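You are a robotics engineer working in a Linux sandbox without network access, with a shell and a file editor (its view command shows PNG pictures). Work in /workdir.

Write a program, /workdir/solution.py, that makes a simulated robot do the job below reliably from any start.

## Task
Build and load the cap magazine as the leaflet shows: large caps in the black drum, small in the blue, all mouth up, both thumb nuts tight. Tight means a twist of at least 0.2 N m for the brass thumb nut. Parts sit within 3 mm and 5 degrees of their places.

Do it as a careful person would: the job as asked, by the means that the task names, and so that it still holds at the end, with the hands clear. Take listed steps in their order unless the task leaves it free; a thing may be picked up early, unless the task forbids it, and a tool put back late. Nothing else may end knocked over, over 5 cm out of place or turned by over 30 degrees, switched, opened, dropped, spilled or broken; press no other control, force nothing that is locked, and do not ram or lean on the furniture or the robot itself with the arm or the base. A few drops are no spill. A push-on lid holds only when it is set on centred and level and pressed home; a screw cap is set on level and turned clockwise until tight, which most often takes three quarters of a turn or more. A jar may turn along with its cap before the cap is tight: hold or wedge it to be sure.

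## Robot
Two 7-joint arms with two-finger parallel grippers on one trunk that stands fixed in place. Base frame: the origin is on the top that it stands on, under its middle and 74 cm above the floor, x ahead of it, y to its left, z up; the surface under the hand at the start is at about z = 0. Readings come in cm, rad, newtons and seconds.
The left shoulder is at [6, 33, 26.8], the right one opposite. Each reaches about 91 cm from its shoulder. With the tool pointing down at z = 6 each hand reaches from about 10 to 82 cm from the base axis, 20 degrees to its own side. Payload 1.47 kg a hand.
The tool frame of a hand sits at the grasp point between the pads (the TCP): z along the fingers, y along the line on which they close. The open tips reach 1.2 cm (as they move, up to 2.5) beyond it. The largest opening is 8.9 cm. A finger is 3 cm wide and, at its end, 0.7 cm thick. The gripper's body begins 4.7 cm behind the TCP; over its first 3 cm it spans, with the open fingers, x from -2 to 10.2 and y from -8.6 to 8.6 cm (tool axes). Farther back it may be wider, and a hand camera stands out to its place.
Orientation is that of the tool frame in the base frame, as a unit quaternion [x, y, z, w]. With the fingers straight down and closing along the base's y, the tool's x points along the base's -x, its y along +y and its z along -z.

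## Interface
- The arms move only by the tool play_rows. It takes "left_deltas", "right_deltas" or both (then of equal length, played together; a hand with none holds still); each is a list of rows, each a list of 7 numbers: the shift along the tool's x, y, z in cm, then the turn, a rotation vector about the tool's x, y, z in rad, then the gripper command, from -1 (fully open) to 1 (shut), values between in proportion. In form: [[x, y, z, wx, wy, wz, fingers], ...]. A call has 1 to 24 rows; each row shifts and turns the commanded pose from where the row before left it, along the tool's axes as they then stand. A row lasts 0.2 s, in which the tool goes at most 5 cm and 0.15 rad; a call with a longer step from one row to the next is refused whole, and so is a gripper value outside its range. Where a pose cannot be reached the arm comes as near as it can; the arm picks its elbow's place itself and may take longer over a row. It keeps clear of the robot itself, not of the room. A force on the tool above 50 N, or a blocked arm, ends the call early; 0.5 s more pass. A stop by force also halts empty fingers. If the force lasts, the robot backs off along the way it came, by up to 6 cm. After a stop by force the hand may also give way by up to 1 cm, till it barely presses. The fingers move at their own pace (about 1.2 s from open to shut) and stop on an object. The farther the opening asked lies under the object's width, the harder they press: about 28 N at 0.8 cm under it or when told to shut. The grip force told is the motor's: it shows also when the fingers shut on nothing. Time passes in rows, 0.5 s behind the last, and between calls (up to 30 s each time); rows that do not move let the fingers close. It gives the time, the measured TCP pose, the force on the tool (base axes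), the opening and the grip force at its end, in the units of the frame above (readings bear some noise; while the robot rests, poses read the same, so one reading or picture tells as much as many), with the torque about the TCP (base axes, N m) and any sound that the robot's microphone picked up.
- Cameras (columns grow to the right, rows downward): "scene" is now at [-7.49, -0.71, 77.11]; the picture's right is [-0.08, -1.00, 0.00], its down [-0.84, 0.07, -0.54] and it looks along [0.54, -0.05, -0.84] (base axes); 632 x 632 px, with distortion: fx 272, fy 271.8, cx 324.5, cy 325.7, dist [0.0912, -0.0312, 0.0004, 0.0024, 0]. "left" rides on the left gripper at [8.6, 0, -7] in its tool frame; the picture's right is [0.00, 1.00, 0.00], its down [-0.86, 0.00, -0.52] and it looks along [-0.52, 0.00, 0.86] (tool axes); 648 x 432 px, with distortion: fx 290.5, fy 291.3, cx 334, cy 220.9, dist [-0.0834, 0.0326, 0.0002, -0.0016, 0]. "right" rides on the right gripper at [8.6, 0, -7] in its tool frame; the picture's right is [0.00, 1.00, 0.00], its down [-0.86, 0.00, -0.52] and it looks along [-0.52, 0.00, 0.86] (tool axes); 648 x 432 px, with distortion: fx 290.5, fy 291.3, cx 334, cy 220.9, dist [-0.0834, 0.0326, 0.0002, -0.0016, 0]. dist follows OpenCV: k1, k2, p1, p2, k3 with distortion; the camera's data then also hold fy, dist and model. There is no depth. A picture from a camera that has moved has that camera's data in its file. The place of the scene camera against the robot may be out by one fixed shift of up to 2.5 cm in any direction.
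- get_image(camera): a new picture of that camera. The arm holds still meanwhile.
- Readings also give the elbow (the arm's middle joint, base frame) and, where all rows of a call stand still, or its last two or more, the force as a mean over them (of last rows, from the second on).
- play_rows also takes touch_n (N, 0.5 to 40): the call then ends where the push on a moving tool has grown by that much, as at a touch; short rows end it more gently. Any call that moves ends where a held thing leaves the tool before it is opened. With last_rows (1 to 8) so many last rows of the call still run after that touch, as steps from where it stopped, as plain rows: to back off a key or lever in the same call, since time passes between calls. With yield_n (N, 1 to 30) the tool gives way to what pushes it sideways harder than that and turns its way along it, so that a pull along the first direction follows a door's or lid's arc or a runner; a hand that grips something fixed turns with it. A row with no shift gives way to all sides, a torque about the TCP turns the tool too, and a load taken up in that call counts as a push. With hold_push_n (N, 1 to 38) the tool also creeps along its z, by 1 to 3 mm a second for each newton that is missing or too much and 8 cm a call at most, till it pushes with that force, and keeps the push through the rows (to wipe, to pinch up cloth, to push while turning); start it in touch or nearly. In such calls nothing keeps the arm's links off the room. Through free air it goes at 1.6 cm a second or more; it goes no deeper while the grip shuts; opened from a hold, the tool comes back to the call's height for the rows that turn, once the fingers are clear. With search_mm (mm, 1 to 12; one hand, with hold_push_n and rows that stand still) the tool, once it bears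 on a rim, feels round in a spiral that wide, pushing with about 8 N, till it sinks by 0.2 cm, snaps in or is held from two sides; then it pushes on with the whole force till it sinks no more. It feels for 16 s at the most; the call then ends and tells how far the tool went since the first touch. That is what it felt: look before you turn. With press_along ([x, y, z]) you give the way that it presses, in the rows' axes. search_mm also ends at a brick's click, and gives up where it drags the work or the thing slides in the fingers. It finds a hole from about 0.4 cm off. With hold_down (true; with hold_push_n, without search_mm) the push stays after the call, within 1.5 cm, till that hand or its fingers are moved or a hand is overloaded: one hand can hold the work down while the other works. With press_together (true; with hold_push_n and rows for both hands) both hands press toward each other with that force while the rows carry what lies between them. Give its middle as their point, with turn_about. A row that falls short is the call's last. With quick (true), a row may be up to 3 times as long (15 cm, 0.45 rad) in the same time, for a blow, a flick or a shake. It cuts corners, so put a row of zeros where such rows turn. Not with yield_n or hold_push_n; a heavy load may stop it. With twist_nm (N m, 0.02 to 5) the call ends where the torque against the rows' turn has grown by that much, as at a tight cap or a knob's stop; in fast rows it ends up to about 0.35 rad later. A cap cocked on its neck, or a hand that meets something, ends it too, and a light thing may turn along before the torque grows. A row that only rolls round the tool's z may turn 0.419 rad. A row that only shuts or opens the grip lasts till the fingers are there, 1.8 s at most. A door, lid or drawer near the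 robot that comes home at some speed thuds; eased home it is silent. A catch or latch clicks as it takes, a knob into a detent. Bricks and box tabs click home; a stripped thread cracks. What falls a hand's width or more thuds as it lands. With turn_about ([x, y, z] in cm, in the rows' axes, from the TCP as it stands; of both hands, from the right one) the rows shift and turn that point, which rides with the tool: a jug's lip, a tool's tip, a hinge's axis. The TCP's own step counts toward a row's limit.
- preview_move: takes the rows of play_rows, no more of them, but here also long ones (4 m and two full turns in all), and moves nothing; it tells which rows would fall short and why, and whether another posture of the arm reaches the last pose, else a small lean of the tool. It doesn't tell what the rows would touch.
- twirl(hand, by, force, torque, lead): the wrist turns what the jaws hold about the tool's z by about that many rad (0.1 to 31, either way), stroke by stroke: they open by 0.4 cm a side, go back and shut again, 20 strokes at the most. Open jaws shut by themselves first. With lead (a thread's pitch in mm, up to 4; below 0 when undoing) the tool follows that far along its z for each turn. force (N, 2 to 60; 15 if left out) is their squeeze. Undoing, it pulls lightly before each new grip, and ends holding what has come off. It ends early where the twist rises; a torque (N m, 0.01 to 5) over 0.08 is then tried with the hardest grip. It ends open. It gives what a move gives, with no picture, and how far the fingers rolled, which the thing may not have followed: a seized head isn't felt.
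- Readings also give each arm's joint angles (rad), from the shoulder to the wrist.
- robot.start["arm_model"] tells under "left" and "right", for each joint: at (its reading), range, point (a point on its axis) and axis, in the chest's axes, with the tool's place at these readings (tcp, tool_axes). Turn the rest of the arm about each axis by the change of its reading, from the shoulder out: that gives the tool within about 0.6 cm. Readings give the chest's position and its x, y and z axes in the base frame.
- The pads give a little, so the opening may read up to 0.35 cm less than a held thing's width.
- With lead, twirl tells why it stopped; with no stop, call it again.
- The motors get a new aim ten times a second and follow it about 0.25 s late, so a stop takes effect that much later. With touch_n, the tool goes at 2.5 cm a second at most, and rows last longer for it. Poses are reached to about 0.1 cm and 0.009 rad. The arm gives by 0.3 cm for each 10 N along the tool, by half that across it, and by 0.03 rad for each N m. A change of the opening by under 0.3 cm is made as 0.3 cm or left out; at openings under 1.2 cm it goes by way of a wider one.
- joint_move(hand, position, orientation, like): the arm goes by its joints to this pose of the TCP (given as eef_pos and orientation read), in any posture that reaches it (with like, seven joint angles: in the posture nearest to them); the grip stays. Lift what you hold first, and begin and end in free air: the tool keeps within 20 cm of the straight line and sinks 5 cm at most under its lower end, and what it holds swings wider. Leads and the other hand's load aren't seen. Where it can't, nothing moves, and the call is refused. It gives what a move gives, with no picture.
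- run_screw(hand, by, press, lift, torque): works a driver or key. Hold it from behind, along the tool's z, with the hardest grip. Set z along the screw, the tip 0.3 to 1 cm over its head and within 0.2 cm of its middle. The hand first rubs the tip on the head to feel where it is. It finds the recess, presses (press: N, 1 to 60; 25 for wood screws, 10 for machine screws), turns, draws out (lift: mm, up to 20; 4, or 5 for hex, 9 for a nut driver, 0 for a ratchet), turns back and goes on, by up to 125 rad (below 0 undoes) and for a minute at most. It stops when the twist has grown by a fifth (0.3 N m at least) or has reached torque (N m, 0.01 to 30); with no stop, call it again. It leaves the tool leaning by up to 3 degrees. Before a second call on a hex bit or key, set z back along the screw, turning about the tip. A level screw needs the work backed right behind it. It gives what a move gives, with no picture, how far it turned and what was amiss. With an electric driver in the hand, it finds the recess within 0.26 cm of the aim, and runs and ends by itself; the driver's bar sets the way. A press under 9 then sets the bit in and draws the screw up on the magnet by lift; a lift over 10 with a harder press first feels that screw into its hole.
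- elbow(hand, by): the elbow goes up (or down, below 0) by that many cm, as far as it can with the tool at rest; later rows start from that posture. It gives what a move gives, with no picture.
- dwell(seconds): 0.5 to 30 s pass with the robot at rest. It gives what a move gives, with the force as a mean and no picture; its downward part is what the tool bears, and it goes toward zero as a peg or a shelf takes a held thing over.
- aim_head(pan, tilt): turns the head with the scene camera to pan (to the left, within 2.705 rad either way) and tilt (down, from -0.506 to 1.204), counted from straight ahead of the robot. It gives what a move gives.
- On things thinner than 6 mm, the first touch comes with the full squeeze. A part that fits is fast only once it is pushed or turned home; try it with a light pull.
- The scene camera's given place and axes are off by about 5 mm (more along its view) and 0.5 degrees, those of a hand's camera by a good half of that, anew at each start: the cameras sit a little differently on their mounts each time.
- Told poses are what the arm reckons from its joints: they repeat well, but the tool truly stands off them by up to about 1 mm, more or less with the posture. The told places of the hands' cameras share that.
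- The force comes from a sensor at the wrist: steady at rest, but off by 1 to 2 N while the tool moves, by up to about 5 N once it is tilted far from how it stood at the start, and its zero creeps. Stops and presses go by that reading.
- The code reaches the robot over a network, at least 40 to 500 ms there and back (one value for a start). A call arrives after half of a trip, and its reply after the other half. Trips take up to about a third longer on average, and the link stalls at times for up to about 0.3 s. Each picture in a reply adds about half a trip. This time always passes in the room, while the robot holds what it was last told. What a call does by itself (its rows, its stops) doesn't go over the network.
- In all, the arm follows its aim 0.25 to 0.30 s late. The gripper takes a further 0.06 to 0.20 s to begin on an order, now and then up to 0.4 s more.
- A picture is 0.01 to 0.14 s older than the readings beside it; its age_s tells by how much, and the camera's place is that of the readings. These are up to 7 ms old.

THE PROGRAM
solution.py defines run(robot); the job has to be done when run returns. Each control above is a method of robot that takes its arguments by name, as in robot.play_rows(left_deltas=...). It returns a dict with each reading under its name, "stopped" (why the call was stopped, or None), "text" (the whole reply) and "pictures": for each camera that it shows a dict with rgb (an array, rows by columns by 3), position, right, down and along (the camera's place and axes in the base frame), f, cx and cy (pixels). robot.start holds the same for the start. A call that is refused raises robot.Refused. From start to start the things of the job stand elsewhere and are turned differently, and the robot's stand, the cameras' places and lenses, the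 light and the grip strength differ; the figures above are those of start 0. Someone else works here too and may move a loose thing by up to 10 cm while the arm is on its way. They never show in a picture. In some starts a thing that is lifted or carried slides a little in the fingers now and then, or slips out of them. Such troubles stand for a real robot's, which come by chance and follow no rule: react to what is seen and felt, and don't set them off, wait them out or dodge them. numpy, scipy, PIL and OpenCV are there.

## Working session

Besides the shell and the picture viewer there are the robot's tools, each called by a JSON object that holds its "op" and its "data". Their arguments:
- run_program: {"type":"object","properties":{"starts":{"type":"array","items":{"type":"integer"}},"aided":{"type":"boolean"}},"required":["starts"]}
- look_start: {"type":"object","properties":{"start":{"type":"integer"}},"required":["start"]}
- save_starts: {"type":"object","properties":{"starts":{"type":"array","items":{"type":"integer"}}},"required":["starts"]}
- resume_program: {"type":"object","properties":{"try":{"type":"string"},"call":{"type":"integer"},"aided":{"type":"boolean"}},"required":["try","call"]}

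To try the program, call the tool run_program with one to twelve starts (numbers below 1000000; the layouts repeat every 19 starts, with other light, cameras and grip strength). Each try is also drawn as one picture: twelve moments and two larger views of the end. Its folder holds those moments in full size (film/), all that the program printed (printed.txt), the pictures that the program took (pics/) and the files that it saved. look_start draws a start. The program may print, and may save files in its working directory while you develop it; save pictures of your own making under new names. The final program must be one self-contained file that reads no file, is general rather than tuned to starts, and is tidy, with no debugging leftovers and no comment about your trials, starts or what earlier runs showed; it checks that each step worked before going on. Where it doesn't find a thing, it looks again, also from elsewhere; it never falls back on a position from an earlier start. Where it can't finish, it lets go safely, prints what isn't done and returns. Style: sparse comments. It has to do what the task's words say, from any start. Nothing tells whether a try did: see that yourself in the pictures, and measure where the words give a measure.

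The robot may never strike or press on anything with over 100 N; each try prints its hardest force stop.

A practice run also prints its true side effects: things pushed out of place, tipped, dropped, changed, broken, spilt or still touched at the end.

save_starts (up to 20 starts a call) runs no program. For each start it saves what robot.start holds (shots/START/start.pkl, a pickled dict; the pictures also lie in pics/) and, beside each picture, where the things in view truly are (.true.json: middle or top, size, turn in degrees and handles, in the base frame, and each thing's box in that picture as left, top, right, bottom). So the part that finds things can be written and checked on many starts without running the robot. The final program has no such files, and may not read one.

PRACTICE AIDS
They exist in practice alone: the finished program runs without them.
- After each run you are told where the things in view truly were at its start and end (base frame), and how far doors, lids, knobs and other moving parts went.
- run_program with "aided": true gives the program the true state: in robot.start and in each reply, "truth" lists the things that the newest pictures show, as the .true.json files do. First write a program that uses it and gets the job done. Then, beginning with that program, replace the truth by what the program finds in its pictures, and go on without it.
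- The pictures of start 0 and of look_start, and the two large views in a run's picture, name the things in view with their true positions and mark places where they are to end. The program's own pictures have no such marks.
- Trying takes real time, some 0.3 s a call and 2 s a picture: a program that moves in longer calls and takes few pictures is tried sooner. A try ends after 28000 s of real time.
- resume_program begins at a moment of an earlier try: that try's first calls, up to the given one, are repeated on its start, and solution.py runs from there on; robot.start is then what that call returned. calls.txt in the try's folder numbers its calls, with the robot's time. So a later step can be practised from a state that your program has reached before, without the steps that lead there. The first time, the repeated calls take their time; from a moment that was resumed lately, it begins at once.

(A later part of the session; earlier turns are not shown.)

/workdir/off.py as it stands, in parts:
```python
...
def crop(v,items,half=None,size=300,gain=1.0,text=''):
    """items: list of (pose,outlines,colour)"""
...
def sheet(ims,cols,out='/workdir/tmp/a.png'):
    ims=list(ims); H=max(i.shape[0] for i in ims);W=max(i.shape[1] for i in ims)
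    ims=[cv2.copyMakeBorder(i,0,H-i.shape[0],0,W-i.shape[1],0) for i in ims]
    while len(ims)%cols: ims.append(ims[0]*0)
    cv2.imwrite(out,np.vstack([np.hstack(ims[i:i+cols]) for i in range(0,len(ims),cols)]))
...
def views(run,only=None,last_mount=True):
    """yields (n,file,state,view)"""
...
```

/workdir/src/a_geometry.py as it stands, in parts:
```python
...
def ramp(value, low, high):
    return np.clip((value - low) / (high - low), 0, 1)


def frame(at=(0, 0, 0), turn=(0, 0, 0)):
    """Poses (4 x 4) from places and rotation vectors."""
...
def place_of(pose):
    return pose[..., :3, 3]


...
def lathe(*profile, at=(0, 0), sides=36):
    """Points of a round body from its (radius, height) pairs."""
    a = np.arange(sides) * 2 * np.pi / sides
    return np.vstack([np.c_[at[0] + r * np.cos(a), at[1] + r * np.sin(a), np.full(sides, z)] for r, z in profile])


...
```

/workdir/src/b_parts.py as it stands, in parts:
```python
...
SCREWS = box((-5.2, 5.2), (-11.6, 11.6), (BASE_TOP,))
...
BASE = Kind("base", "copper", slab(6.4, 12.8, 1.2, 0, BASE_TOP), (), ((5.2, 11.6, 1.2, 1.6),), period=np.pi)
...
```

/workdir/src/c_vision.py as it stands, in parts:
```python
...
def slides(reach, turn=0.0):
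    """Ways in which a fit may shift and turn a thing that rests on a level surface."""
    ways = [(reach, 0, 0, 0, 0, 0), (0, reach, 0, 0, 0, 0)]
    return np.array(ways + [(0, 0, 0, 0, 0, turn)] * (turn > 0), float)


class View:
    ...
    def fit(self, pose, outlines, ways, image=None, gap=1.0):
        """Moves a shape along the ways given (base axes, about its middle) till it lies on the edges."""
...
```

```bash
cd /workdir && cat src/g_moves.py src/h_survey.py src/z_dev.py off.py tmp/e_survey.py
```

```text
# Getting about.

SPINS = np.arange(24) * np.pi / 12
LIFT = 4.2


class Mover:
    """Moves one arm at a time over the table while the other one is parked."""

    def __init__(self, robot):
        self.robot = robot
        self.readings = dict(robot.start)
        self.arms = [Arm(robot, side, self.readings) for side in SHOULDERS]
        self.active = None
        self.table = None

    def other(self, arm):
        return self.arms[1 - self.arms.index(arm)]

    @staticmethod
    def folded(arm, outward):
        bearing = outward * np.sign(SHOULDERS[arm.side][1])
        return frame(SHOULDERS[arm.side] * (1, 1, 0)) @ yawed(bearing) @ frame((26, 0, 39)) @ hand_down(np.pi)

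    def parking(self, arm):
        walls = self.table.furniture()[:-len(COLUMNS)]
        for outward in (1.1, 0.5):
            if clearance(arm.balls(self.folded(arm, outward), OPEN), walls) > 5:
                return self.folded(arm, outward)
        return self.folded(arm, 0.0)

    def park(self, arm):
        self.go(arm, self.parking(arm))
        if abs(arm.joints[2]) > 0.15:
            arm.swing(self.parking(arm))

    def use(self, arm):
        if self.active is not arm and self.active is not None:
            self.park(self.active)
        self.active = arm

    def obstacles(self, arm, without=None):
        other = self.other(arm)
        return np.vstack([self.table.obstacles(without), other.prisms(self.parking(other))])

    @staticmethod
    def gaps(arm, poses, width, obstacles, load=None):
        balls = arm.balls(poses, width)
        if load is not None:
            balls = np.concatenate([balls, placed_balls(poses, np.c_[load, np.zeros(len(load))])], -2)
        return np.minimum(clearance(balls, obstacles), (balls[..., 2] - balls[..., 3]).min(-1) + 0.5)

    def strain(self, arm, poses, width, obstacles, rise=0.0):
        """What it costs to come straight down to each pose; infinite where that can't be done."""
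        cost = np.zeros(len(poses))
        for lifted in {0.0, rise}:
            slack = posture(arm.side, raised(poses, lifted))[1]
            cost += np.where(slack > 0, 0.6 * (1 - np.clip(slack, 0, 1)) ** 2, np.inf)
            able = np.isfinite(cost)
            if able.any():
                gap = self.gaps(arm, raised(poses[able], lifted), width, obstacles)
                cost[able] += np.where(gap > 0.05, 4 * (1 - np.clip(gap / 0.9, 0, 1)) ** 2, np.inf)
        return cost

    def travel(self, arm, poses):
        """Roughly the seconds that it takes to get to each pose."""
        start = arm.pose if self.active in (arm, None) else self.parking(arm)
        roll = abs(posture(arm.side, poses)[0][..., 6] - posture(arm.side, start)[0][6])
        change = 4.0 * (self.active not in (arm, None))
        return np.linalg.norm(place_of(poses) - place_of(start), axis=-1) / 25 + roll + change

    def route(self, arm, start, goal, load=None):
        """The legs (start, end, spin) of a free way: straight if possible, else up, across and down."""
        obstacles, width = self.obstacles(arm), max(arm.width, arm.opening)
        ends = np.array([start, goal])
        need = min(1.1, self.gaps(arm, ends, width, obstacles, load).min() - 0.1)
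        slack = min(0.0, posture(arm.side, ends)[1].min() - 0.05)
        short = wrap(yaw_of(goal) - yaw_of(start))
        top = max(start[2, 3], goal[2, 3])
        heights = [None, *(top + np.array([0, 1.5, 3, 6, 10])), *[h for h in (24, 32, 39) if h > top + 12]]
        for height, spin in itertools.product(heights, (short, short - 2 * np.pi * np.sign(short))):
            legs = [(start, goal, spin)]
            if height is not None:
                over = [raised(pose, height - pose[2, 3]) for pose in ends]
                legs = [(start, over[0], 0), (*over, spin), (over[1], goal, 0)]
            poses = np.concatenate([[start], *[line(a, b, 1.0, s) for a, b, s in legs]])
            joints, slacks, _ = posture(arm.side, poses)
            if slacks.min() > slack and abs(np.diff(joints, axis=0)).max() < 0.25:
                if self.gaps(arm, poses, width, obstacles, load).min() > need:
                    return [leg for leg in legs if not np.allclose(leg[0], leg[1], atol=1e-3)]
        return None

    def way(self, arm, start, goal, load=None):
        legs = self.route(arm, start, goal, load)
        inward = -np.sign(SHOULDERS[arm.side][1])
        for bearing, height in itertools.product((0.5, 0.9, 0.0), (12, 34)):
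            if legs is None:
                hub = (frame(SHOULDERS[arm.side] * (1, 1, 0)) @ yawed(inward * bearing)
                       @ frame((34, 0, height)) @ hand_down(np.pi))
                if self.gaps(arm, hub, OPEN, self.obstacles(arm), load) > 1.1:
                    halves = self.route(arm, start, hub, load), self.route(arm, hub, goal, load)
                    legs = None if None in halves else halves[0] + halves[1]
        return legs

    def go(self, arm, goal, load=None):
        self.use(arm)
        legs = self.way(arm, arm.pose, goal, load)
        if legs is None:
            raise Trouble("there is no free way")
        poses = [arm.pose]
        for start, end, spin in legs:
            poses += [*line(start, end, 4.5 if load is None else 3.5, spin), end]
        stopped = arm.follow(np.array(poses[1:-1] or poses))
        if stopped or np.linalg.norm(place_of(arm.pose) - place_of(goal)) > 1.0:
            raise Trouble(stopped or "the arm fell short")

    def lookout(self, arms, target, distance, roll=None):
        """An arm and its pose for looking down at a target from a distance."""
        options = []
        for arm, tilt in itertools.product(arms, (0.3, 0.0, -0.3, 0.6)):
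            poses = frame(target) @ hand_down(SPINS, tilt) @ frame(-CAMERA - distance * np.array([-0.45, 0, 0.89]))
            cost = self.strain(arm, poses, OPEN, self.obstacles(arm)) + 2.5 * abs(tilt - 0.25)
            cost += 5 * (self.gaps(arm, poses, OPEN, self.obstacles(arm)) < 3)
            if roll is None:
                cost += 0.3 * self.travel(arm, poses)
            else:
                cost += 3 * abs(posture(arm.side, poses)[0][:, 6] - roll)
            options.append((cost.min(), arm, poses[cost.argmin()]))
        cost, arm, pose = min(options, key=lambda option: option[0])
        if not np.isfinite(cost):
            raise Trouble("there is no place to look from")
        return arm, pose


# Getting to know the table.

class Surveyor(Mover):

    def fold_arms(self):
        for arm in self.arms:
            arm.slide(raised(arm.pose, max(0.0, 38 - arm.pose[2, 3])), 4.5)
            arm.swing(self.folded(arm, 0.0))

    def find_bench(self):
        for aim in (None, (0.0, 1.0), (0.5, 0.9), (-0.5, 0.9), (0.0, 0.7)):
            if aim:
                self.robot.aim_head(pan=aim[0], tilt=aim[1])
            view = View(self.robot.get_image(camera="scene")["pictures"]["scene"])
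            view.grade()
            base = find_base(view)
            found = None if base is None else find_leaflet(view, base)
            if found:
                return Table(*found)
        raise Trouble("the base and the leaflet are not to be seen")

    def calibrate_cameras(self):
        """Looks at the base's screws with each hand from several sides; gives the views."""
        table, views, sights = self.table, [], []
        for arm in sorted(self.arms, key=lambda a: -np.linalg.norm(SHOULDERS[a.side] - place_of(table.bench))):
            good = 0
            for roll, distance in ((0.0, 32), (1.6, 21), (-1.6, 23), (0.6, 24), (-0.6, 27), (2.3, 26)):
                try:
                    self.go(*self.lookout([arm], place_of(table.bench), distance, roll))
                except Trouble:
                    continue
                view = arm.look()
                orange = ramp(view.colour[..., 0] - view.colour[..., 2], 0.3, 0.9)
                bench, score, _ = view.fit(table.bench, [BASE.body], slides(3, 0.05), orange)
                screws = find_screws(view, bench) if score > 0.4 else []
                sights += [(arm.side, view, index, view.project(place)) for index, place in screws]
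                views.append((arm, view))
                good += len(screws) > 2
                if screws:
                    table.bench = bench
                if good == 3:
                    break
            if good < 2:
                raise Trouble(f"the {arm.side} camera does not see the base's screws")
        table.bench, mounts, error = calibrate(sights, table.bench)
        if error > 1.5:
            raise Trouble("the cameras do not agree on the base")
        for arm, view in views:
            arm.mount = mounts[arm.side]
            view.eye = view.told @ arm.mount
        return [view for _, view in views]

    def read_labels(self, views):
        """The sign of the base's y at the end that the blue label marks."""
        blue = np.zeros(len(LABELS))
        for view, (index, label) in itertools.product(views, enumerate(LABELS)):
            pixels = view.project(carried(self.table.bench, label + box((-0.3, 0, 0.3), np.linspace(-1, 1, 7), (0,))))
            colour = view.sample(view.colour, pixels)
            blue[index] += ((colour[:, 2] - colour[:, 0] > 0.5) * view.sample(view.open, pixels)).sum()
        if blue.max() < 5:
            raise Trouble("the labels on the base are not to be seen")
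        return np.sign(LABELS[blue.argmax(), 1])

    def search(self, found, around):
        """Looks over the parts of the table not seen yet, nearest first, until found() holds."""
        table = self.table
        table.unseen &= clearance(np.c_[table.spots, np.zeros(len(table.spots))][:, None], table.furniture()) > 1.5
        for _ in range(14):
            if found() or not table.unseen.any():
                break
            spots = table.spots[table.unseen]
            crowd = (np.linalg.norm(spots[:, None] - spots, axis=-1) < 12).sum(1)
            first = spots[(np.linalg.norm(spots - around, axis=1) - 3 * np.sqrt(crowd)).argmin()]
            table.unseen &= np.linalg.norm(table.spots - first, axis=1) > 4
            try:
                arm, pose = self.lookout(self.arms, first, 33)
                self.use(arm)
                arm.opening = OPEN
                self.go(arm, pose)
            except Trouble:
                continue
            table.absorb(arm.look())
        return found()

    def survey(self):
        self.fold_arms()
        self.table = table = self.find_bench()
        for arm in self.arms:
            arm.swing(self.parking(arm))
        views = self.calibrate_cameras()
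        self.blue_end = self.read_labels(views)
        for view in views:
            table.absorb(view)
        self.search(lambda: not table.missing(LOOSE), carried(table.bench, [(-8, 0, 0)])[0])


# ---------------- development harness (not part of the final program) ----------------
import pickle, time, traceback, os
LOG = open('log.txt', 'w')
def log(*a):
    print(*a, file=LOG, flush=True)
np.set_printoptions(precision=2, suppress=True, linewidth=200)
def ps(T):
    return f"{place_of(T)} yaw {np.degrees(yaw_of(T)):.1f} tilt {np.degrees(np.arccos(np.clip(abs(T[2,2]),0,1))):.1f}"
class Proxy:
    def __init__(s, r):
        s.r = r; s.start = r.start; s.Refused = r.Refused; s.n = 0; s.truth = None; s.t = 0; s.last = None; s.t0 = time.time()
    def __getattr__(s, name):
        def f(**kw):
            s.n += 1
            try:
                out = getattr(s.r, name)(**kw)
            except s.Refused as e:
                log(f'[{s.n}] {name} REFUSED {e}'); raise
            h = kw.get('hand') or ('left' if 'left_deltas' in kw else 'right' if 'right_deltas' in kw else None)
            opts = {k: v for k, v in kw.items() if 'deltas' not in k and k not in ('hand', 'position', 'orientation', 'like')}
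            s.t = out.get('time_s', s.t)
            if name == 'get_image':
                s.truth = out.get('truth'); s.last = out['pictures']
                log(f'[{s.n}] picture {kw["camera"]}')
            elif name == 'preview_move':
                log(f'[{s.n}] preview', out['text'][:200].replace('\n', ' '))
            elif h:
                T = frame(out[h + '_eef_pos'], Rotation.from_quat(out[h + '_orientation']).as_rotvec())
                extra = {k: v for k, v in out.items() if not k.startswith(('left_', 'right_', 'chest', 'head', 'time_s', 'text', 'pictures', 'truth', 'stopped'))}
                log(f"[{s.n}] t={s.t} {name} {h[0]} n={len(kw.get(h + '_deltas', []))} {opts or ''} {ps(T)} w={out[h + '_width']} gf={out[h + '_gripper_force']} F={out[h + '_ft_force']} q={np.array(out[h + '_joint angles']).round(1).tolist()} {('STOP ' + out['stopped']) if out['stopped'] else ''} {extra or ''}")
            return out
        return f
NAMES = {'large weld cap': LARGE_CAP, 'small weld cap': SMALL_CAP, 'brass thumb nut': NUT, 'black drum': BLACK_DRUM, 'blue drum': BLUE_DRUM, 'clear cover': COVER, 'large cap holder': HOLDER, 'small cap holder': HOLDER}
JOB = None
def true_of(kind, pose):
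    R = JOB.robot
    c = carried(pose, [(0, 0, kind.height / 2)])[0]
    L = [t for t in (R.truth or []) if NAMES.get(t['name']) is kind or (kind in CAPS and NAMES.get(t['name']) in CAPS)]
    if not L: return 'no truth'
    t = min(L, key=lambda t: np.linalg.norm(np.array(t['centre']) - c))
    dy = np.degrees(wrap(np.radians(t['yaw'] - 90) - yaw_of(pose), kind.period)) if kind.period else 0
    return f"TRUE {t['name']} d={np.array(t['centre']) - c} dyaw {dy:.1f} tilt {t['tilt']}"
def traced(owner, name, after=None, before=None):
    f = owner[name] if isinstance(owner, dict) else getattr(owner, name)
    def g(*a, **k):
        if before: before(*a, **k)
        try:
            r = f(*a, **k)
        except Trouble as e:
            log(f'  TROUBLE in {name}: {e}'); raise
        if after: after(r, *a, **k)
        return r
    if isinstance(owner, dict): owner[name] = g
    else: setattr(owner, name, g)
STATES = {}
def keep(r, arm):
    tb = JOB.table
    STATES[JOB.robot.n] = dict(side=arm.side, mount=arm.mount, pose=arm.pose, width=arm.width, truth=JOB.robot.truth, bench=tb.bench, leaflet=tb.leaflet,
        loose=[(t.kind.name, t.pose, t.quality) for t in tb.loose], mounted=[(t.kind.name, t.pose) for t in tb.mounted])
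    pickle.dump(STATES, open('states.pkl', 'wb'))
traced(Arm, 'look', keep)
traced(globals(), 'calibrate', lambda r, sights, b: log('  calibrate', len(sights), ps(r[0]), {h: (place_of(m), np.degrees(turn_of(m))) for h, m in r[1].items()}, 'rms', round(r[2], 2)))
def show_table(r=None, *a):
    tb = JOB.table
    log('  leaflet', ps(tb.leaflet))
    for t in tb.loose: log('   ', t.kind.name, ps(t.pose), round(t.quality, 2))
traced(Table, 'absorb', lambda r, tb, v: log('  absorb:', {k.name: sum(t.kind is k for t in tb.loose) for k in LOOSE}, 'unseen', tb.unseen.sum()))
traced(Surveyor, 'survey', show_table)
def attach(job):
    global JOB
    JOB = job
    return job
# offline helpers
import sys, glob, json, pickle, numpy as np, cv2, time
def load(*names):
    g={}
    for f in sorted(glob.glob('/workdir/src/[a-y]_*.py')):
        exec(compile(open(f).read(),f,'exec'),g)
    return g
globals().update({k:v for k,v in load().items() if not k.startswith('__')})
def pic(f):
    d=json.load(open(f[:-4]+'.json')); d['rgb']=cv2.imread(f)[:,:,::-1].copy(); return d
def truth(f): return json.load(open(f[:-4]+'.true.json'))['things']
def image(v): return np.clip(np.exp(v.colour)-8,0,255).astype(np.uint8)[:,:,::-1].copy()
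def crop(v,items,half=None,size=300,gain=1.0,text=''):
    """items: list of (pose,outlines,colour)"""
    uv=v.project(np.vstack([carried(items[0][0],o) for o in items[0][1]])); c=(uv.min(0)+uv.max(0))/2
    half=half or np.ptp(uv,axis=0).max()*.65+4; s=size/2/half
    M=np.array([[s,0,size/2-s*c[0]],[0,s,size/2-s*c[1]]])
    im=image(v).astype(np.float32); im*=(.7+.3*v.open)[...,None]
    im=cv2.warpAffine(np.clip(255*(im/255)**(1/gain),0,255).astype(np.uint8),M,(size,size),flags=cv2.INTER_CUBIC)
    for T,outs,col in items:
        p,n=v.contour(T,outs)
        for q in (v.project(carried(T,p))-c)*s+size/2:
            if abs(q).max()<5000: cv2.circle(im,tuple(int(x) for x in (q*8).round()),8,col,-1,cv2.LINE_AA,3)
    for i,t in enumerate(text.split('\n')): cv2.putText(im,t,(3,13+14*i),0,.42,(255,255,255),3); cv2.putText(im,t,(3,13+14*i),0,.42,(0,0,0),1)
    return im
def sheet(ims,cols,out='/workdir/tmp/a.png'):
    ims=list(ims); H=max(i.shape[0] for i in ims);W=max(i.shape[1] for i in ims)
    ims=[cv2.copyMakeBorder(i,0,H-i.shape[0],0,W-i.shape[1],0) for i in ims]
    while len(ims)%cols: ims.append(ims[0]*0)
    cv2.imwrite(out,np.vstack([np.hstack(ims[i:i+cols]) for i in range(0,len(ims),cols)]))
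np.set_printoptions(precision=2,suppress=True,linewidth=170)
KINDS={k.name:k for k in LOOSE}
NAMES={'large weld cap':LARGE_CAP,'small weld cap':SMALL_CAP,'brass thumb nut':NUT,'black drum':BLACK_DRUM,'blue drum':BLUE_DRUM,'clear cover':COVER,'large cap holder':HOLDER,'small cap holder':HOLDER}
def views(run,only=None,last_mount=True):
    """yields (n,file,state,view)"""
    d=glob.glob(f'/workdir/runs/{run}*')[0]; S=pickle.load(open(d+'/states.pkl','rb'))
    fs=[f for f in sorted(glob.glob(d+'/pics/*.png'),key=lambda f:int(f.split('/')[-1].split('_')[0])) if 'scene' not in f and '/000_' not in f]
    mounts={s['side']:s['mount'] for s in S.values()}
    for (n,s),f in zip(S.items(),fs):
        if only is not None and n not in only: continue
        v=View(pic(f),mounts[s['side']] if last_mount else s['mount']); v.hide([carried(s['pose'],c) for c in finger_clouds(s['width'])])
        yield n,f,s,v
def table_of(s):
    t=Table(s['bench'],s['bench']@s['leaflet']); t.loose=[Thing(KINDS[k],p,q) for k,p,q in s['loose']]; t.mounted=[Thing(KINDS[k],p) for k,p in s['mounted']]; return t
def run(robot):
    job = attach(Surveyor(Proxy(robot)))
    try:
        job.survey()
        print('missing', [k.name for k in job.table.missing(LOOSE)], len(job.table.loose), 't', job.robot.t)
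    except Exception:
        log(traceback.format_exc()); print(traceback.format_exc()[-600:])
```

View /workdir/start0/pics/000_scene.png

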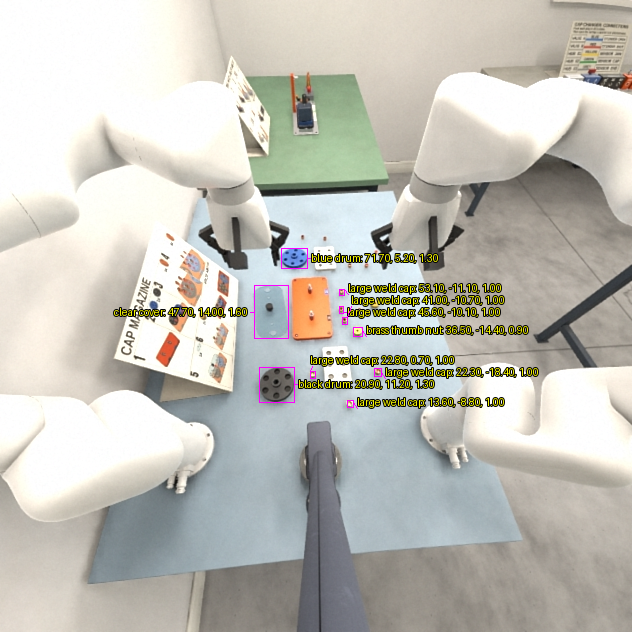

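```bash
cd /workdir && ls runs/008_start8 runs/008_start8/pics runs/008_start12/pics; cat runs/008_start8/log.txt | cut -c1-220; cat runs/008_start12/log.txt | cut -c1-200 | head -70
```

```text
runs/008_start12/pics:
000_left.json
000_left.png
000_right.json
000_right.png
000_scene.json
000_scene.png
006_scene.json
006_scene.png
011_left.json
011_left.png
013_left.json
013_left.png
017_left.json
017_left.png
020_left.json
020_left.png
024_right.json
024_right.png
026_right.json
026_right.png
030_right.json
030_right.png
033_right.json
033_right.png
035_right.json
035_right.png
039_right.json
039_right.png

runs/008_start8:
calls.txt
film
film.png
log.txt
pics
printed.txt
solution.py
states.pkl

runs/008_start8/pics:
000_left.json
000_left.png
000_right.json
000_right.png
000_scene.json
000_scene.png
006_scene.json
006_scene.png
011_left.json
011_left.png
013_left.json
013_left.png
017_left.json
017_left.png
020_left.json
020_left.png
022_left.json
022_left.png
026_right.json
026_right.png
029_right.json
029_right.png
033_right.json
033_right.png
036_right.json
036_right.png
038_right.json
038_right.png
042_right.json
042_right.png
[1] t=0.9 play_rows l n=1  [31.9   3.15 37.96] yaw -0.0 tilt 0.0 w=8.88 gf=0.0 F=[0.3, -0.3, 0.1] q=[0.7, -0.3, 0.1, 1.9, 0.0, 1.5, -2.3]  {"left joints allow a turn about the tool's z of": [0.698, -6.283]}
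[2] t=4.3 joint_move l n=0  [31.97 33.01 39.02] yaw -179.9 tilt 0.3 w=8.88 gf=0.0 F=[0.3, -0.3, 0.1] q=[-0.0, -0.7, 0.0, 2.2, 0.0, 1.7, -0.0]  
[3] t=5.3 play_rows r n=2  [ 39.66 -23.83  37.99] yaw 0.1 tilt 0.2 w=8.88 gf=0.1 F=[0.0, 0.1, -0.3] q=[1.3, -0.6, -0.7, 2.0, -0.4, 1.7, -2.5]  {"right joints allow a turn about the tool's z of": [6.109, -1.396]}
[4] t=8.9 joint_move r n=0  [ 32.01 -33.01  39.02] yaw -179.9 tilt 0.0 w=8.88 gf=0.1 F=[-0.1, 0.4, 0.1] q=[0.0, -0.7, -0.0, 2.2, -0.0, 1.7, 0.0]  
[5] picture scene
[6] t=10.3 joint_move l n=0  [31.99 32.98 39.02] yaw 180.0 tilt 0.3 w=8.88 gf=0.2 F=[0.1, -0.2, 0.0] q=[-0.0, -0.7, 0.0, 2.2, 0.0, 1.7, -0.0]  
[7] t=12.4 joint_move r n=0  [ 17.78 -56.17  39.01] yaw 116.6 tilt 0.4 w=8.88 gf=0.1 F=[-0.1, 0.3, 0.1] q=[-1.1, -0.7, 0.0, 2.2, 0.0, 1.7, -0.0]  
[8] t=15.5 play_rows l n=11  [59.61 -0.59 22.08] yaw 149.9 tilt 16.8 w=8.88 gf=0.1 F=[0.4, -0.3, 0.4] q=[0.2, 0.4, 0.4, 1.7, -0.2, 0.8, 0.2]  {"left joints allow a turn about the tool's z of": [3.665, -3.142]}
[9] picture left
[10] t=20.3 play_rows l n=18  [59.    4.2  10.82] yaw -104.9 tilt 17.0 w=8.88 gf=0.1 F=[0.7, -0.7, 0.3] q=[0.3, 0.5, 0.1, 1.7, 0.3, 0.9, 1.5]  {"left joints allow a turn about the tool's z of": [5.236, -1.745]}
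[11] picture left
[12] t=26.5 play_rows l n=24  [54.07 -1.67 12.24] yaw 68.8 tilt 16.9 w=8.88 gf=0.1 F=[-0.1, 0.2, 0.4] q=[0.3, 0.7, 0.5, 1.5, -0.6, 1.3, -0.9]  {"left joints allow a turn about the tool's z of": [2.269, -4.189]}
[13] t=28.1 play_rows l n=5  [53.09 -2.9  12.42] yaw 29.9 tilt 17.1 w=8.88 gf=0.2 F=[0.2, 0.0, -0.2] q=[0.2, 0.6, 0.6, 1.7, -0.7, 1.0, -1.4]  {"left joints allow a turn about the tool's z of": [1.745, -4.712]}
[14] picture left
[15] t=33.6 play_rows l n=21  [60.22 -0.03 14.33] yaw 179.8 tilt 0.2 w=8.88 gf=0.1 F=[0.5, 0.2, -0.2] q=[0.4, 0.7, 0.3, 1.4, -0.2, 1.1, 0.6]  {"left joints allow a turn about the tool's z of": [4.014, -2.618]}
[16] picture left
[17] t=36.8 play_rows l n=10  [59.01 -3.3  17.07] yaw 105.3 tilt 0.2 w=8.88 gf=0.0 F=[0.3, -0.1, 0.4] q=[0.3, 0.7, 0.5, 1.3, -0.3, 1.2, -0.5]  {"left joints allow a turn about the tool's z of": [2.793, -3.84]}
[18] picture left
[19] t=41.1 play_rows l n=12  [32.13 33.05 39.03] yaw 179.9 tilt 0.2 w=8.88 gf=0.1 F=[0.3, -0.4, -0.2] q=[-0.2, -0.7, 0.1, 2.2, 0.1, 1.7, -0.1]  {"left joints allow a turn about the tool's z of": [4.712, -4.712]}
[20] t=45.4 play_rows r n=18  [62.81  3.1  21.15] yaw -149.7 tilt 0.4 w=8.88 gf=0.0 F=[0.2, 0.0, 0.2] q=[0.2, 1.0, 0.9, 0.9, -0.7, 1.5, 0.3]  {"right joints allow a turn about the tool's z of": [2.967, -3.491]}
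[21] picture right
[22] t=49.9 play_rows r n=16  [58.74 -3.57 10.86] yaw 104.8 tilt 17.0 w=8.88 gf=0.1 F=[-0.3, 0.3, 0.0] q=[-0.2, 0.7, 0.8, 1.7, -0.3, 0.9, 1.9]  {"right joints allow a turn about the tool's z of": [1.396, -5.411]}
[23] picture right
[24] t=56.0 play_rows r n=24  [53.87  2.16 12.24] yaw -68.8 tilt 17.1 w=8.88 gf=0.0 F=[0.3, 0.0, 0.0] q=[0.0, 0.9, 1.1, 1.4, -1.0, 1.5, -0.7]  {"right joints allow a turn about the tool's z of": [4.014, -2.443]}
[25] t=57.7 play_rows r n=5  [52.81  3.37 12.5 ] yaw -29.7 tilt 16.9 w=8.88 gf=0.1 F=[0.3, 0.1, -0.2] q=[-0.1, 0.9, 1.2, 1.7, -1.2, 1.3, -1.2]  {"right joints allow a turn about the tool's z of": [4.538, -1.745]}
[26] picture right
[27] t=63.2 play_rows r n=21  [59.93  0.37 14.38] yaw 179.9 tilt 0.2 w=8.88 gf=0.0 F=[-0.1, 0.1, -0.2] q=[-0.0, 0.9, 0.9, 1.4, -0.7, 1.3, 0.9]  {"right joints allow a turn about the tool's z of": [2.269, -4.189]}
[28] picture right
[29] t=66.5 play_rows r n=10  [59.62  3.78 16.99] yaw -105.0 tilt 0.3 w=8.88 gf=0.1 F=[0.0, 0.1, 0.0] q=[-0.0, 1.0, 1.1, 1.2, -0.8, 1.4, -0.3]  {"right joints allow a turn about the tool's z of": [3.665, -2.793]}
[30] picture right
[31] t=72.6 play_rows r n=24  [54.11 -5.5  14.69] yaw 81.3 tilt 15.1 w=8.88 gf=0.0 F=[-0.4, 0.4, -0.1] q=[-0.3, 0.4, 0.9, 2.0, -0.1, 0.7, 2.3]  {"right joints allow a turn about the tool's z of": [0.873, -5.934]}
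[32] t=73.8 play_rows r n=3  [53.49 -6.66 14.5 ] yaw 59.9 tilt 17.4 w=8.88 gf=0.2 F=[-0.1, -0.1, -0.4] q=[-0.3, 0.3, 0.8, 2.1, -0.1, 0.6, 2.6]  {"right joints allow a turn about the tool's z of": [0.524, -6.283]}
[33] picture right
  TROUBLE in survey: the right camera does not see the base's screws
Traceback (most recent call last):
  File "solution.py", line 1040, in run
    job.survey()
    ~~~~~~~~~~^^
  File "solution.py", line 1012, in g
    r = f(*a, **k)
  File "solution.py", line 958, in survey
    views = self.calibrate_cameras()
  File "solution.py", line 912, in calibrate_cameras
    raise Trouble(f"the {arm.side} camera does not see the base's screws")
<run_path>.Trouble: the right camera does not see the base's screws

[1] t=1.1 play_rows l n=2  [42.63 17.8  37.91] yaw -0.0 tilt 0.1 w=8.88 gf=0.0 F=[-0.7, 0.0, -0.1] q=[0.7, -0.3, -0.2, 1.9, -0.1, 1.5, -2.7]  {"left joints allow a turn about the tool's z of": [0.349,
[2] t=4.8 joint_move l n=0  [31.99 33.01 39.04] yaw -180.0 tilt 0.4 w=8.88 gf=0.1 F=[-0.1, -0.1, -0.1] q=[-0.0, -0.7, 0.0, 2.2, 0.0, 1.7, -0.0]  
[3] t=6.0 play_rows r n=2  [ 35.75 -15.87  38.01] yaw -0.0 tilt 0.0 w=8.88 gf=0.1 F=[0.2, -0.4, -0.3] q=[1.0, -0.5, -0.4, 2.0, -0.2, 1.6, -2.4]  {"right joints allow a turn about the tool's z of": [6.
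[4] t=9.5 joint_move r n=0  [ 32.02 -32.96  38.97] yaw 179.9 tilt 0.2 w=8.88 gf=0.0 F=[-0.1, 0.1, -0.3] q=[0.0, -0.7, -0.0, 2.2, 0.0, 1.7, 0.0]  
[5] picture scene
[6] t=12.1 joint_move l n=0  [17.78 56.23 38.98] yaw -116.9 tilt 0.4 w=8.88 gf=0.0 F=[-0.4, 0.0, -0.3] q=[-1.1, -0.7, 0.0, 2.2, 0.0, 1.7, -0.0]  
[7] t=14.2 joint_move r n=0  [ 17.73 -56.18  38.98] yaw 117.0 tilt 0.3 w=8.88 gf=0.0 F=[0.2, 0.0, -0.4] q=[-1.1, -0.7, 0.0, 2.2, 0.0, 1.7, -0.0]  
[8] t=18.7 play_rows l n=18  [ 35.78 -13.3   18.49] yaw 120.0 tilt 17.7 w=8.88 gf=0.1 F=[-0.1, -0.1, 0.0] q=[-1.5, -0.9, 2.0, 1.3, 0.6, 1.7, -0.4]  {"left joints allow a turn about the tool's z of": [
[9] picture left
[10] t=22.9 play_rows l n=16  [31.87  0.46 10.87] yaw -119.9 tilt 17.3 w=8.88 gf=0.0 F=[-0.4, -0.1, 0.1] q=[-0.8, -0.8, 1.5, 2.4, 1.2, 1.3, 1.0]  {"left joints allow a turn about the tool's z of": [5.
[11] picture left
[12] t=28.9 play_rows l n=24  [29.42 -3.02 12.97] yaw 66.2 tilt 2.9 w=8.88 gf=0.1 F=[0.0, -0.1, -0.2] q=[-0.7, -0.4, 1.6, 2.3, 0.4, 0.9, -1.3]  {"left joints allow a turn about the tool's z of": [2.09
[13] t=30.6 play_rows l n=5  [28.92 -3.71 13.45] yaw 30.0 tilt 0.1 w=8.88 gf=0.0 F=[0.2, 0.1, -0.2] q=[-0.6, -0.2, 1.6, 2.3, 0.2, 0.8, -1.8]  {"left joints allow a turn about the tool's z of": [2.094,
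[14] picture left
[15] t=36.0 play_rows l n=21  [36.   -2.82 13.11] yaw -180.0 tilt 17.2 w=8.88 gf=0.1 F=[-0.3, -0.1, -0.1] q=[-1.3, -0.8, 1.8, 1.9, 0.9, 1.5, 0.2]  {"left joints allow a turn about the tool's z of": [3
[16] picture left
[17] t=40.4 play_rows l n=15  [17.77 56.19 39.  ] yaw -117.1 tilt 0.3 w=8.88 gf=0.0 F=[-0.2, -0.1, -0.1] q=[-1.1, -0.7, 0.0, 2.2, 0.0, 1.7, -0.0]  {"left joints allow a turn about the tool's z of": [4
[18] t=45.0 play_rows r n=16  [38.81  4.95 18.88] yaw -135.2 tilt 17.2 w=8.88 gf=0.0 F=[0.0, -0.4, -0.2] q=[-1.5, -0.7, 2.0, 1.6, 0.5, 1.6, -0.3]  {"right joints allow a turn about the tool's z of": [
[19] picture right
[20] t=49.2 play_rows r n=15  [31.33 -7.41 10.96] yaw 105.0 tilt 17.3 w=8.88 gf=0.2 F=[-0.2, 0.5, 0.3] q=[-0.7, -0.8, 1.3, 2.6, 1.2, 1.2, 1.1]  {"right joints allow a turn about the tool's z of": [1.9
[21] picture right
[22] t=55.8 play_rows r n=24  [28.89 -4.14 12.79] yaw -80.6 tilt 4.0 w=8.88 gf=0.0 F=[-0.1, -0.2, -0.2] q=[-0.3, -0.4, 1.2, 2.5, 0.4, 0.9, -1.1]  {"right joints allow a turn about the tool's z of": [3
[23] t=57.9 play_rows r n=7  [28.12 -3.15 13.31] yaw -29.4 tilt 0.0 w=8.88 gf=0.1 F=[0.4, 0.1, -0.3] q=[-0.0, -0.3, 0.9, 2.5, 0.3, 0.8, -2.0]  {"right joints allow a turn about the tool's z of": [4.36
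[24] picture right
[25] t=63.2 play_rows r n=21  [36.53 -3.39 13.07] yaw 179.5 tilt 17.2 w=8.88 gf=0.1 F=[0.2, 0.0, 0.0] q=[-1.3, -0.6, 1.8, 2.1, 0.7, 1.3, 0.2]  {"right joints allow a turn about the tool's z of": [3.14
[26] picture right
[27] t=67.0 play_rows r n=14  [27.84  4.45 15.2 ] yaw -74.9 tilt 17.2 w=8.88 gf=0.2 F=[0.3, -0.2, -0.7] q=[-0.9, -0.3, 2.0, 2.1, 0.1, 1.2, -0.8]  {"right joints allow a turn about the tool's z of": [2
[28] picture right
[29] t=72.9 play_rows r n=24  [27.99 -9.47 14.59] yaw 98.0 tilt 17.5 w=8.88 gf=0.1 F=[-0.1, 0.1, 0.1] q=[-0.4, -0.9, 1.0, 2.7, 1.1, 1.3, 1.3]  {"right joints allow a turn about the tool's z of": [1.74
[30] t=74.1 play_rows r n=3  [ 28.07 -11.24  14.55] yaw 74.7 tilt 17.1 w=8.88 gf=0.0 F=[-0.2, -0.1, 0.0] q=[-0.4, -1.1, 1.0, 2.8, 1.2, 1.3, 1.7]  {"right joints allow a turn about the tool's z of": [1
[31] picture right
  calibrate 23 [29.99 -3.01  0.  ] yaw -0.1 tilt 0.0 {'left': (array([-0.42,  0.23,  0.29]), array([0.25, 0.12, 0.28])), 'right': (array([-0.04,  0.28, -0.63]), array([ 0.15, -0.21,  0.05]))} rms 0.84
  absorb: {'black drum': 1, 'blue drum': 0, 'cover': 1, 'cap holder': 1, 'thumb nut': 1, 'large cap': 4, 'small cap': 4} unseen 1061
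  absorb: {'black drum': 1, 'blue drum': 0, 'cover': 1, 'cap holder': 1, 'thumb nut': 1, 'large cap': 4, 'small cap': 6} unseen 1009
  absorb: {'black drum': 1, 'blue drum': 1, 'cover': 1, 'cap holder': 1, 'thumb nut': 1, 'large cap': 3, 'small cap': 6} unseen 970
  absorb: {'black drum': 1, 'blue drum': 1, 'cover': 1, 'cap holder': 1, 'thumb nut': 1, 'large cap': 4, 'small cap': 5} unseen 943
  absorb: {'black drum': 1, 'blue drum': 1, 'cover': 1, 'cap holder': 2, 'thumb nut': 2, 'large cap': 4, 'small cap': 6} unseen 927
  absorb: {'black drum': 1, 'blue drum': 1, 'cover': 1, 'cap holder': 2, 'thumb nut': 2, 'large cap': 6, 'small cap': 6} unseen 923
  absorb: {'black drum': 1, 'blue drum': 1, 'cover': 1, 'cap holder': 2, 'thumb nut': 2, 'large cap': 6, 'small cap': 6} unseen 905
  absorb: {'black drum': 1, 'blue drum': 1, 'cover': 1, 'cap holder': 2, 'thumb nut': 2, 'large cap': 6, 'small cap': 6} unseen 903
  absorb: {'black drum': 1, 'blue drum': 1, 'cover': 1, 'cap holder': 2, 'thumb nut': 2, 'large cap': 6, 'small cap': 6} unseen 899
  absorb: {'black drum': 1, 'blue drum': 1, 'cover': 1, 'cap holder': 2, 'thumb nut': 2, 'large cap': 6, 'small cap': 6} unseen 894
  leaflet [21.94 -9.54 -0.  ] yaw 0.3 tilt 0.0
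    large cap [ 0.27 12.35  0.  ] yaw -0.0 tilt 0.0 0.28
    cap holder [22.22 19.61  0.  ] yaw 0.4 tilt 0.0 0.37
    large cap [41.38 14.11  0.  ] yaw -0.0 tilt 0.0 0.74
    small cap [ 21.47 -16.14   0.  ] yaw -0.0 tilt 0.0 0.77
    small cap [ 45.49 -25.26   0.  ] yaw -0.0 tilt 0.0 0.52
    cap holder [ 23.42 -27.09  -0.  ] yaw 0.1 tilt 0.0 0.49
    large cap [36.55 16.97  0.  ] yaw -0.0 tilt 0.0 0.57
    blue drum [ 36.4  -22.27   0.  ] yaw -0.0 tilt 0.0 0.49
    thumb nut [ 35.14 -33.73   0.  ] yaw -0.0 tilt 0.0 0.34
    small cap [  2.47 -24.61   0.  ] yaw -0.0 tilt 0.0 0.48
    cover [43.04 -0.35  0.  ] yaw 173.1 tilt 0.0 0.53
    thumb nut [12.57 -7.94  0.  ] yaw -0.0 tilt 0.0 0.78
    small cap [ 17.84 -13.64   0.  ] yaw -0.0 tilt 0.0 0.79
    small cap [19.27 -9.79  0.  ] yaw -0.0 tilt 0.0 0.82
    small cap [17.79 -6.09  0.  ] yaw -0.0 tilt 0.0 0.78
    large cap [ 6.73 10.26  0.  ] yaw -0.0 tilt 0.0 0.51
    large cap [24.14 29.59  0.  ] yaw -0.0 tilt 0.0 0.33
    large cap [33.8  20.04  0.  ] yaw -0.0 tilt 0.0 0.42
    black drum [18.53  2.46  0.  ] yaw -0.0 tilt 0.0 0.6
```

```bash
cd /workdir && cat > tmp/scr.py <<'EOF'
import sys; sys.path.insert(0,'/workdir')
from off import *
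ims=[]
for run in ('008_start8','008_start12'):
    for n,f,s,v in views(run,last_mount=False):
        if n>33: continue
        orange = ramp(v.colour[..., 0] - v.colour[..., 2], 0.3, 0.9)
        ways=np.vstack([slides(2.5,0.05),[(0,0,0.6,0,0,0)]])
        t=time.time()
        bench,score,seen=v.fit(s['bench'],[BASE.body],ways,orange)
        out=[]
        for r in (0.47,):
            SC=lathe((r,0.03))
            for i,screw in enumerate(SCREWS):
                pose,sc,se=v.fit(bench@frame(screw),[SC],slides(0.4),-orange*-1*-1)
                out.append((round(sc,2),round(se,1)))
                if len(ims)<48 and (run=='008_start8' and n>20 or run=='008_start12'): ims.append(crop(v,[(pose,[SC],(0,255,0))],half=16,size=130,text=f'{n} {sc:.2f}'))
        print(run,n,s['side'],place_of(bench),round(score,2),round(seen,2),out,round(time.time()-t,2))
sheet(ims,8)
EOF
python tmp/scr.py
```

```text
008_start8 9 left [57.89  0.07 -0.15] 0.73 1.0 [(0.21, 1.0), (0.24, 1.0), (0.29, 1.0), (0.21, 1.0)] 0.14
008_start8 11 left [57.95 -0.1  -0.03] 0.64 0.97 [(0.48, 1.0), (0.41, 0.6), (0.56, 1.0), (0.32, 1.0)] 0.15
008_start8 14 left [58.09  0.03  0.01] 0.66 0.92 [(0.25, 1.0), (0.47, 0.8), (0.06, 1.0), (0.37, 1.0)] 0.16
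008_start8 16 left [58.01  0.1  -0.16] 0.57 0.98 [(0.34, 1.0), (0.21, 1.0), (0.38, 1.0), (0.23, 1.0)] 0.15
008_start8 18 left [58.11  0.32 -0.35] 0.63 1.0 [(0.35, 1.0), (0.27, 1.0), (0.27, 1.0), (0.26, 1.0)] 0.15
008_start8 21 right [57.68  0.49 -0.69] 0.74 1.0 [(0.38, 1.0), (0.11, 1.0), (0.39, 1.0), (0.19, 1.0)] 0.21
008_start8 23 right [58.43  0.39 -0.43] 0.59 0.99 [(0.45, 1.0), (0.34, 1.0), (0.33, 1.0), (0.29, 1.0)] 0.23
008_start8 26 right [58.04 -0.58 -0.64] 0.68 0.95 [(-0.01, 1.0), (0.55, 1.0), (0.28, 1.0), (0.45, 1.0)] 0.24
008_start8 28 right [58.02  0.47 -0.57] 0.74 0.78 [(0.41, 1.0), (0.22, 1.0), (0.39, 1.0), (0.24, 1.0)] 0.23
008_start8 30 right [57.53 -0.03 -0.59] 0.58 0.98 [(0.32, 1.0), (0.24, 1.0), (0.43, 1.0), (0.29, 1.0)] 0.24
008_start8 33 right [58.46  0.16 -0.55] 0.6 1.0 [(0.29, 1.0), (0.37, 1.0), (0.4, 1.0), (0.28, 1.0)] 0.22
008_start12 9 left [29.6  -3.08 -0.23] 0.66 1.0 [(0.35, 1.0), (0.0, 1.0), (0.36, 1.0), (0.04, 1.0)] 0.23
008_start12 11 left [30.46 -2.85 -0.01] 0.69 0.78 [(0.15, 1.0), (0.53, 1.0), (0.52, 0.5), (0.0, 0.0)] 0.23
008_start12 14 left [29.65 -2.78 -0.05] 0.78 0.96 [(0.42, 1.0), (0.3, 1.0), (0.35, 1.0), (0.29, 1.0)] 0.22
008_start12 16 left [30.15 -3.28 -0.1 ] 0.67 1.0 [(0.45, 1.0), (0.38, 1.0), (0.43, 1.0), (0.35, 1.0)] 0.25
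008_start12 19 right [29.73 -3.48 -0.91] 0.63 1.0 [(0.13, 1.0), (0.57, 1.0), (0.37, 1.0), (0.66, 1.0)] 0.25
008_start12 21 right [29.83 -2.8  -0.59] 0.65 0.79 [(0.78, 1.0), (0.2, 1.0), (0.84, 0.2), (0.31, 1.0)] 0.25
008_start12 24 right [30.23 -2.94 -0.74] 0.7 1.0 [(0.53, 1.0), (0.6, 1.0), (0.39, 1.0), (0.45, 1.0)] 0.15
008_start12 26 right [29.68 -3.23 -0.63] 0.69 1.0 [(0.64, 1.0), (0.46, 1.0), (0.64, 1.0), (0.48, 1.0)] 0.15
008_start12 28 right [30.2  -3.27 -0.59] 0.63 1.0 [(0.43, 1.0), (0.52, 1.0), (0.27, 1.0), (0.53, 1.0)] 0.13
008_start12 31 right [29.94 -2.74 -0.67] 0.66 1.0 [(0.49, 1.0), (0.25, 1.0), (0.5, 1.0), (0.19, 1.0)] 0.13
```

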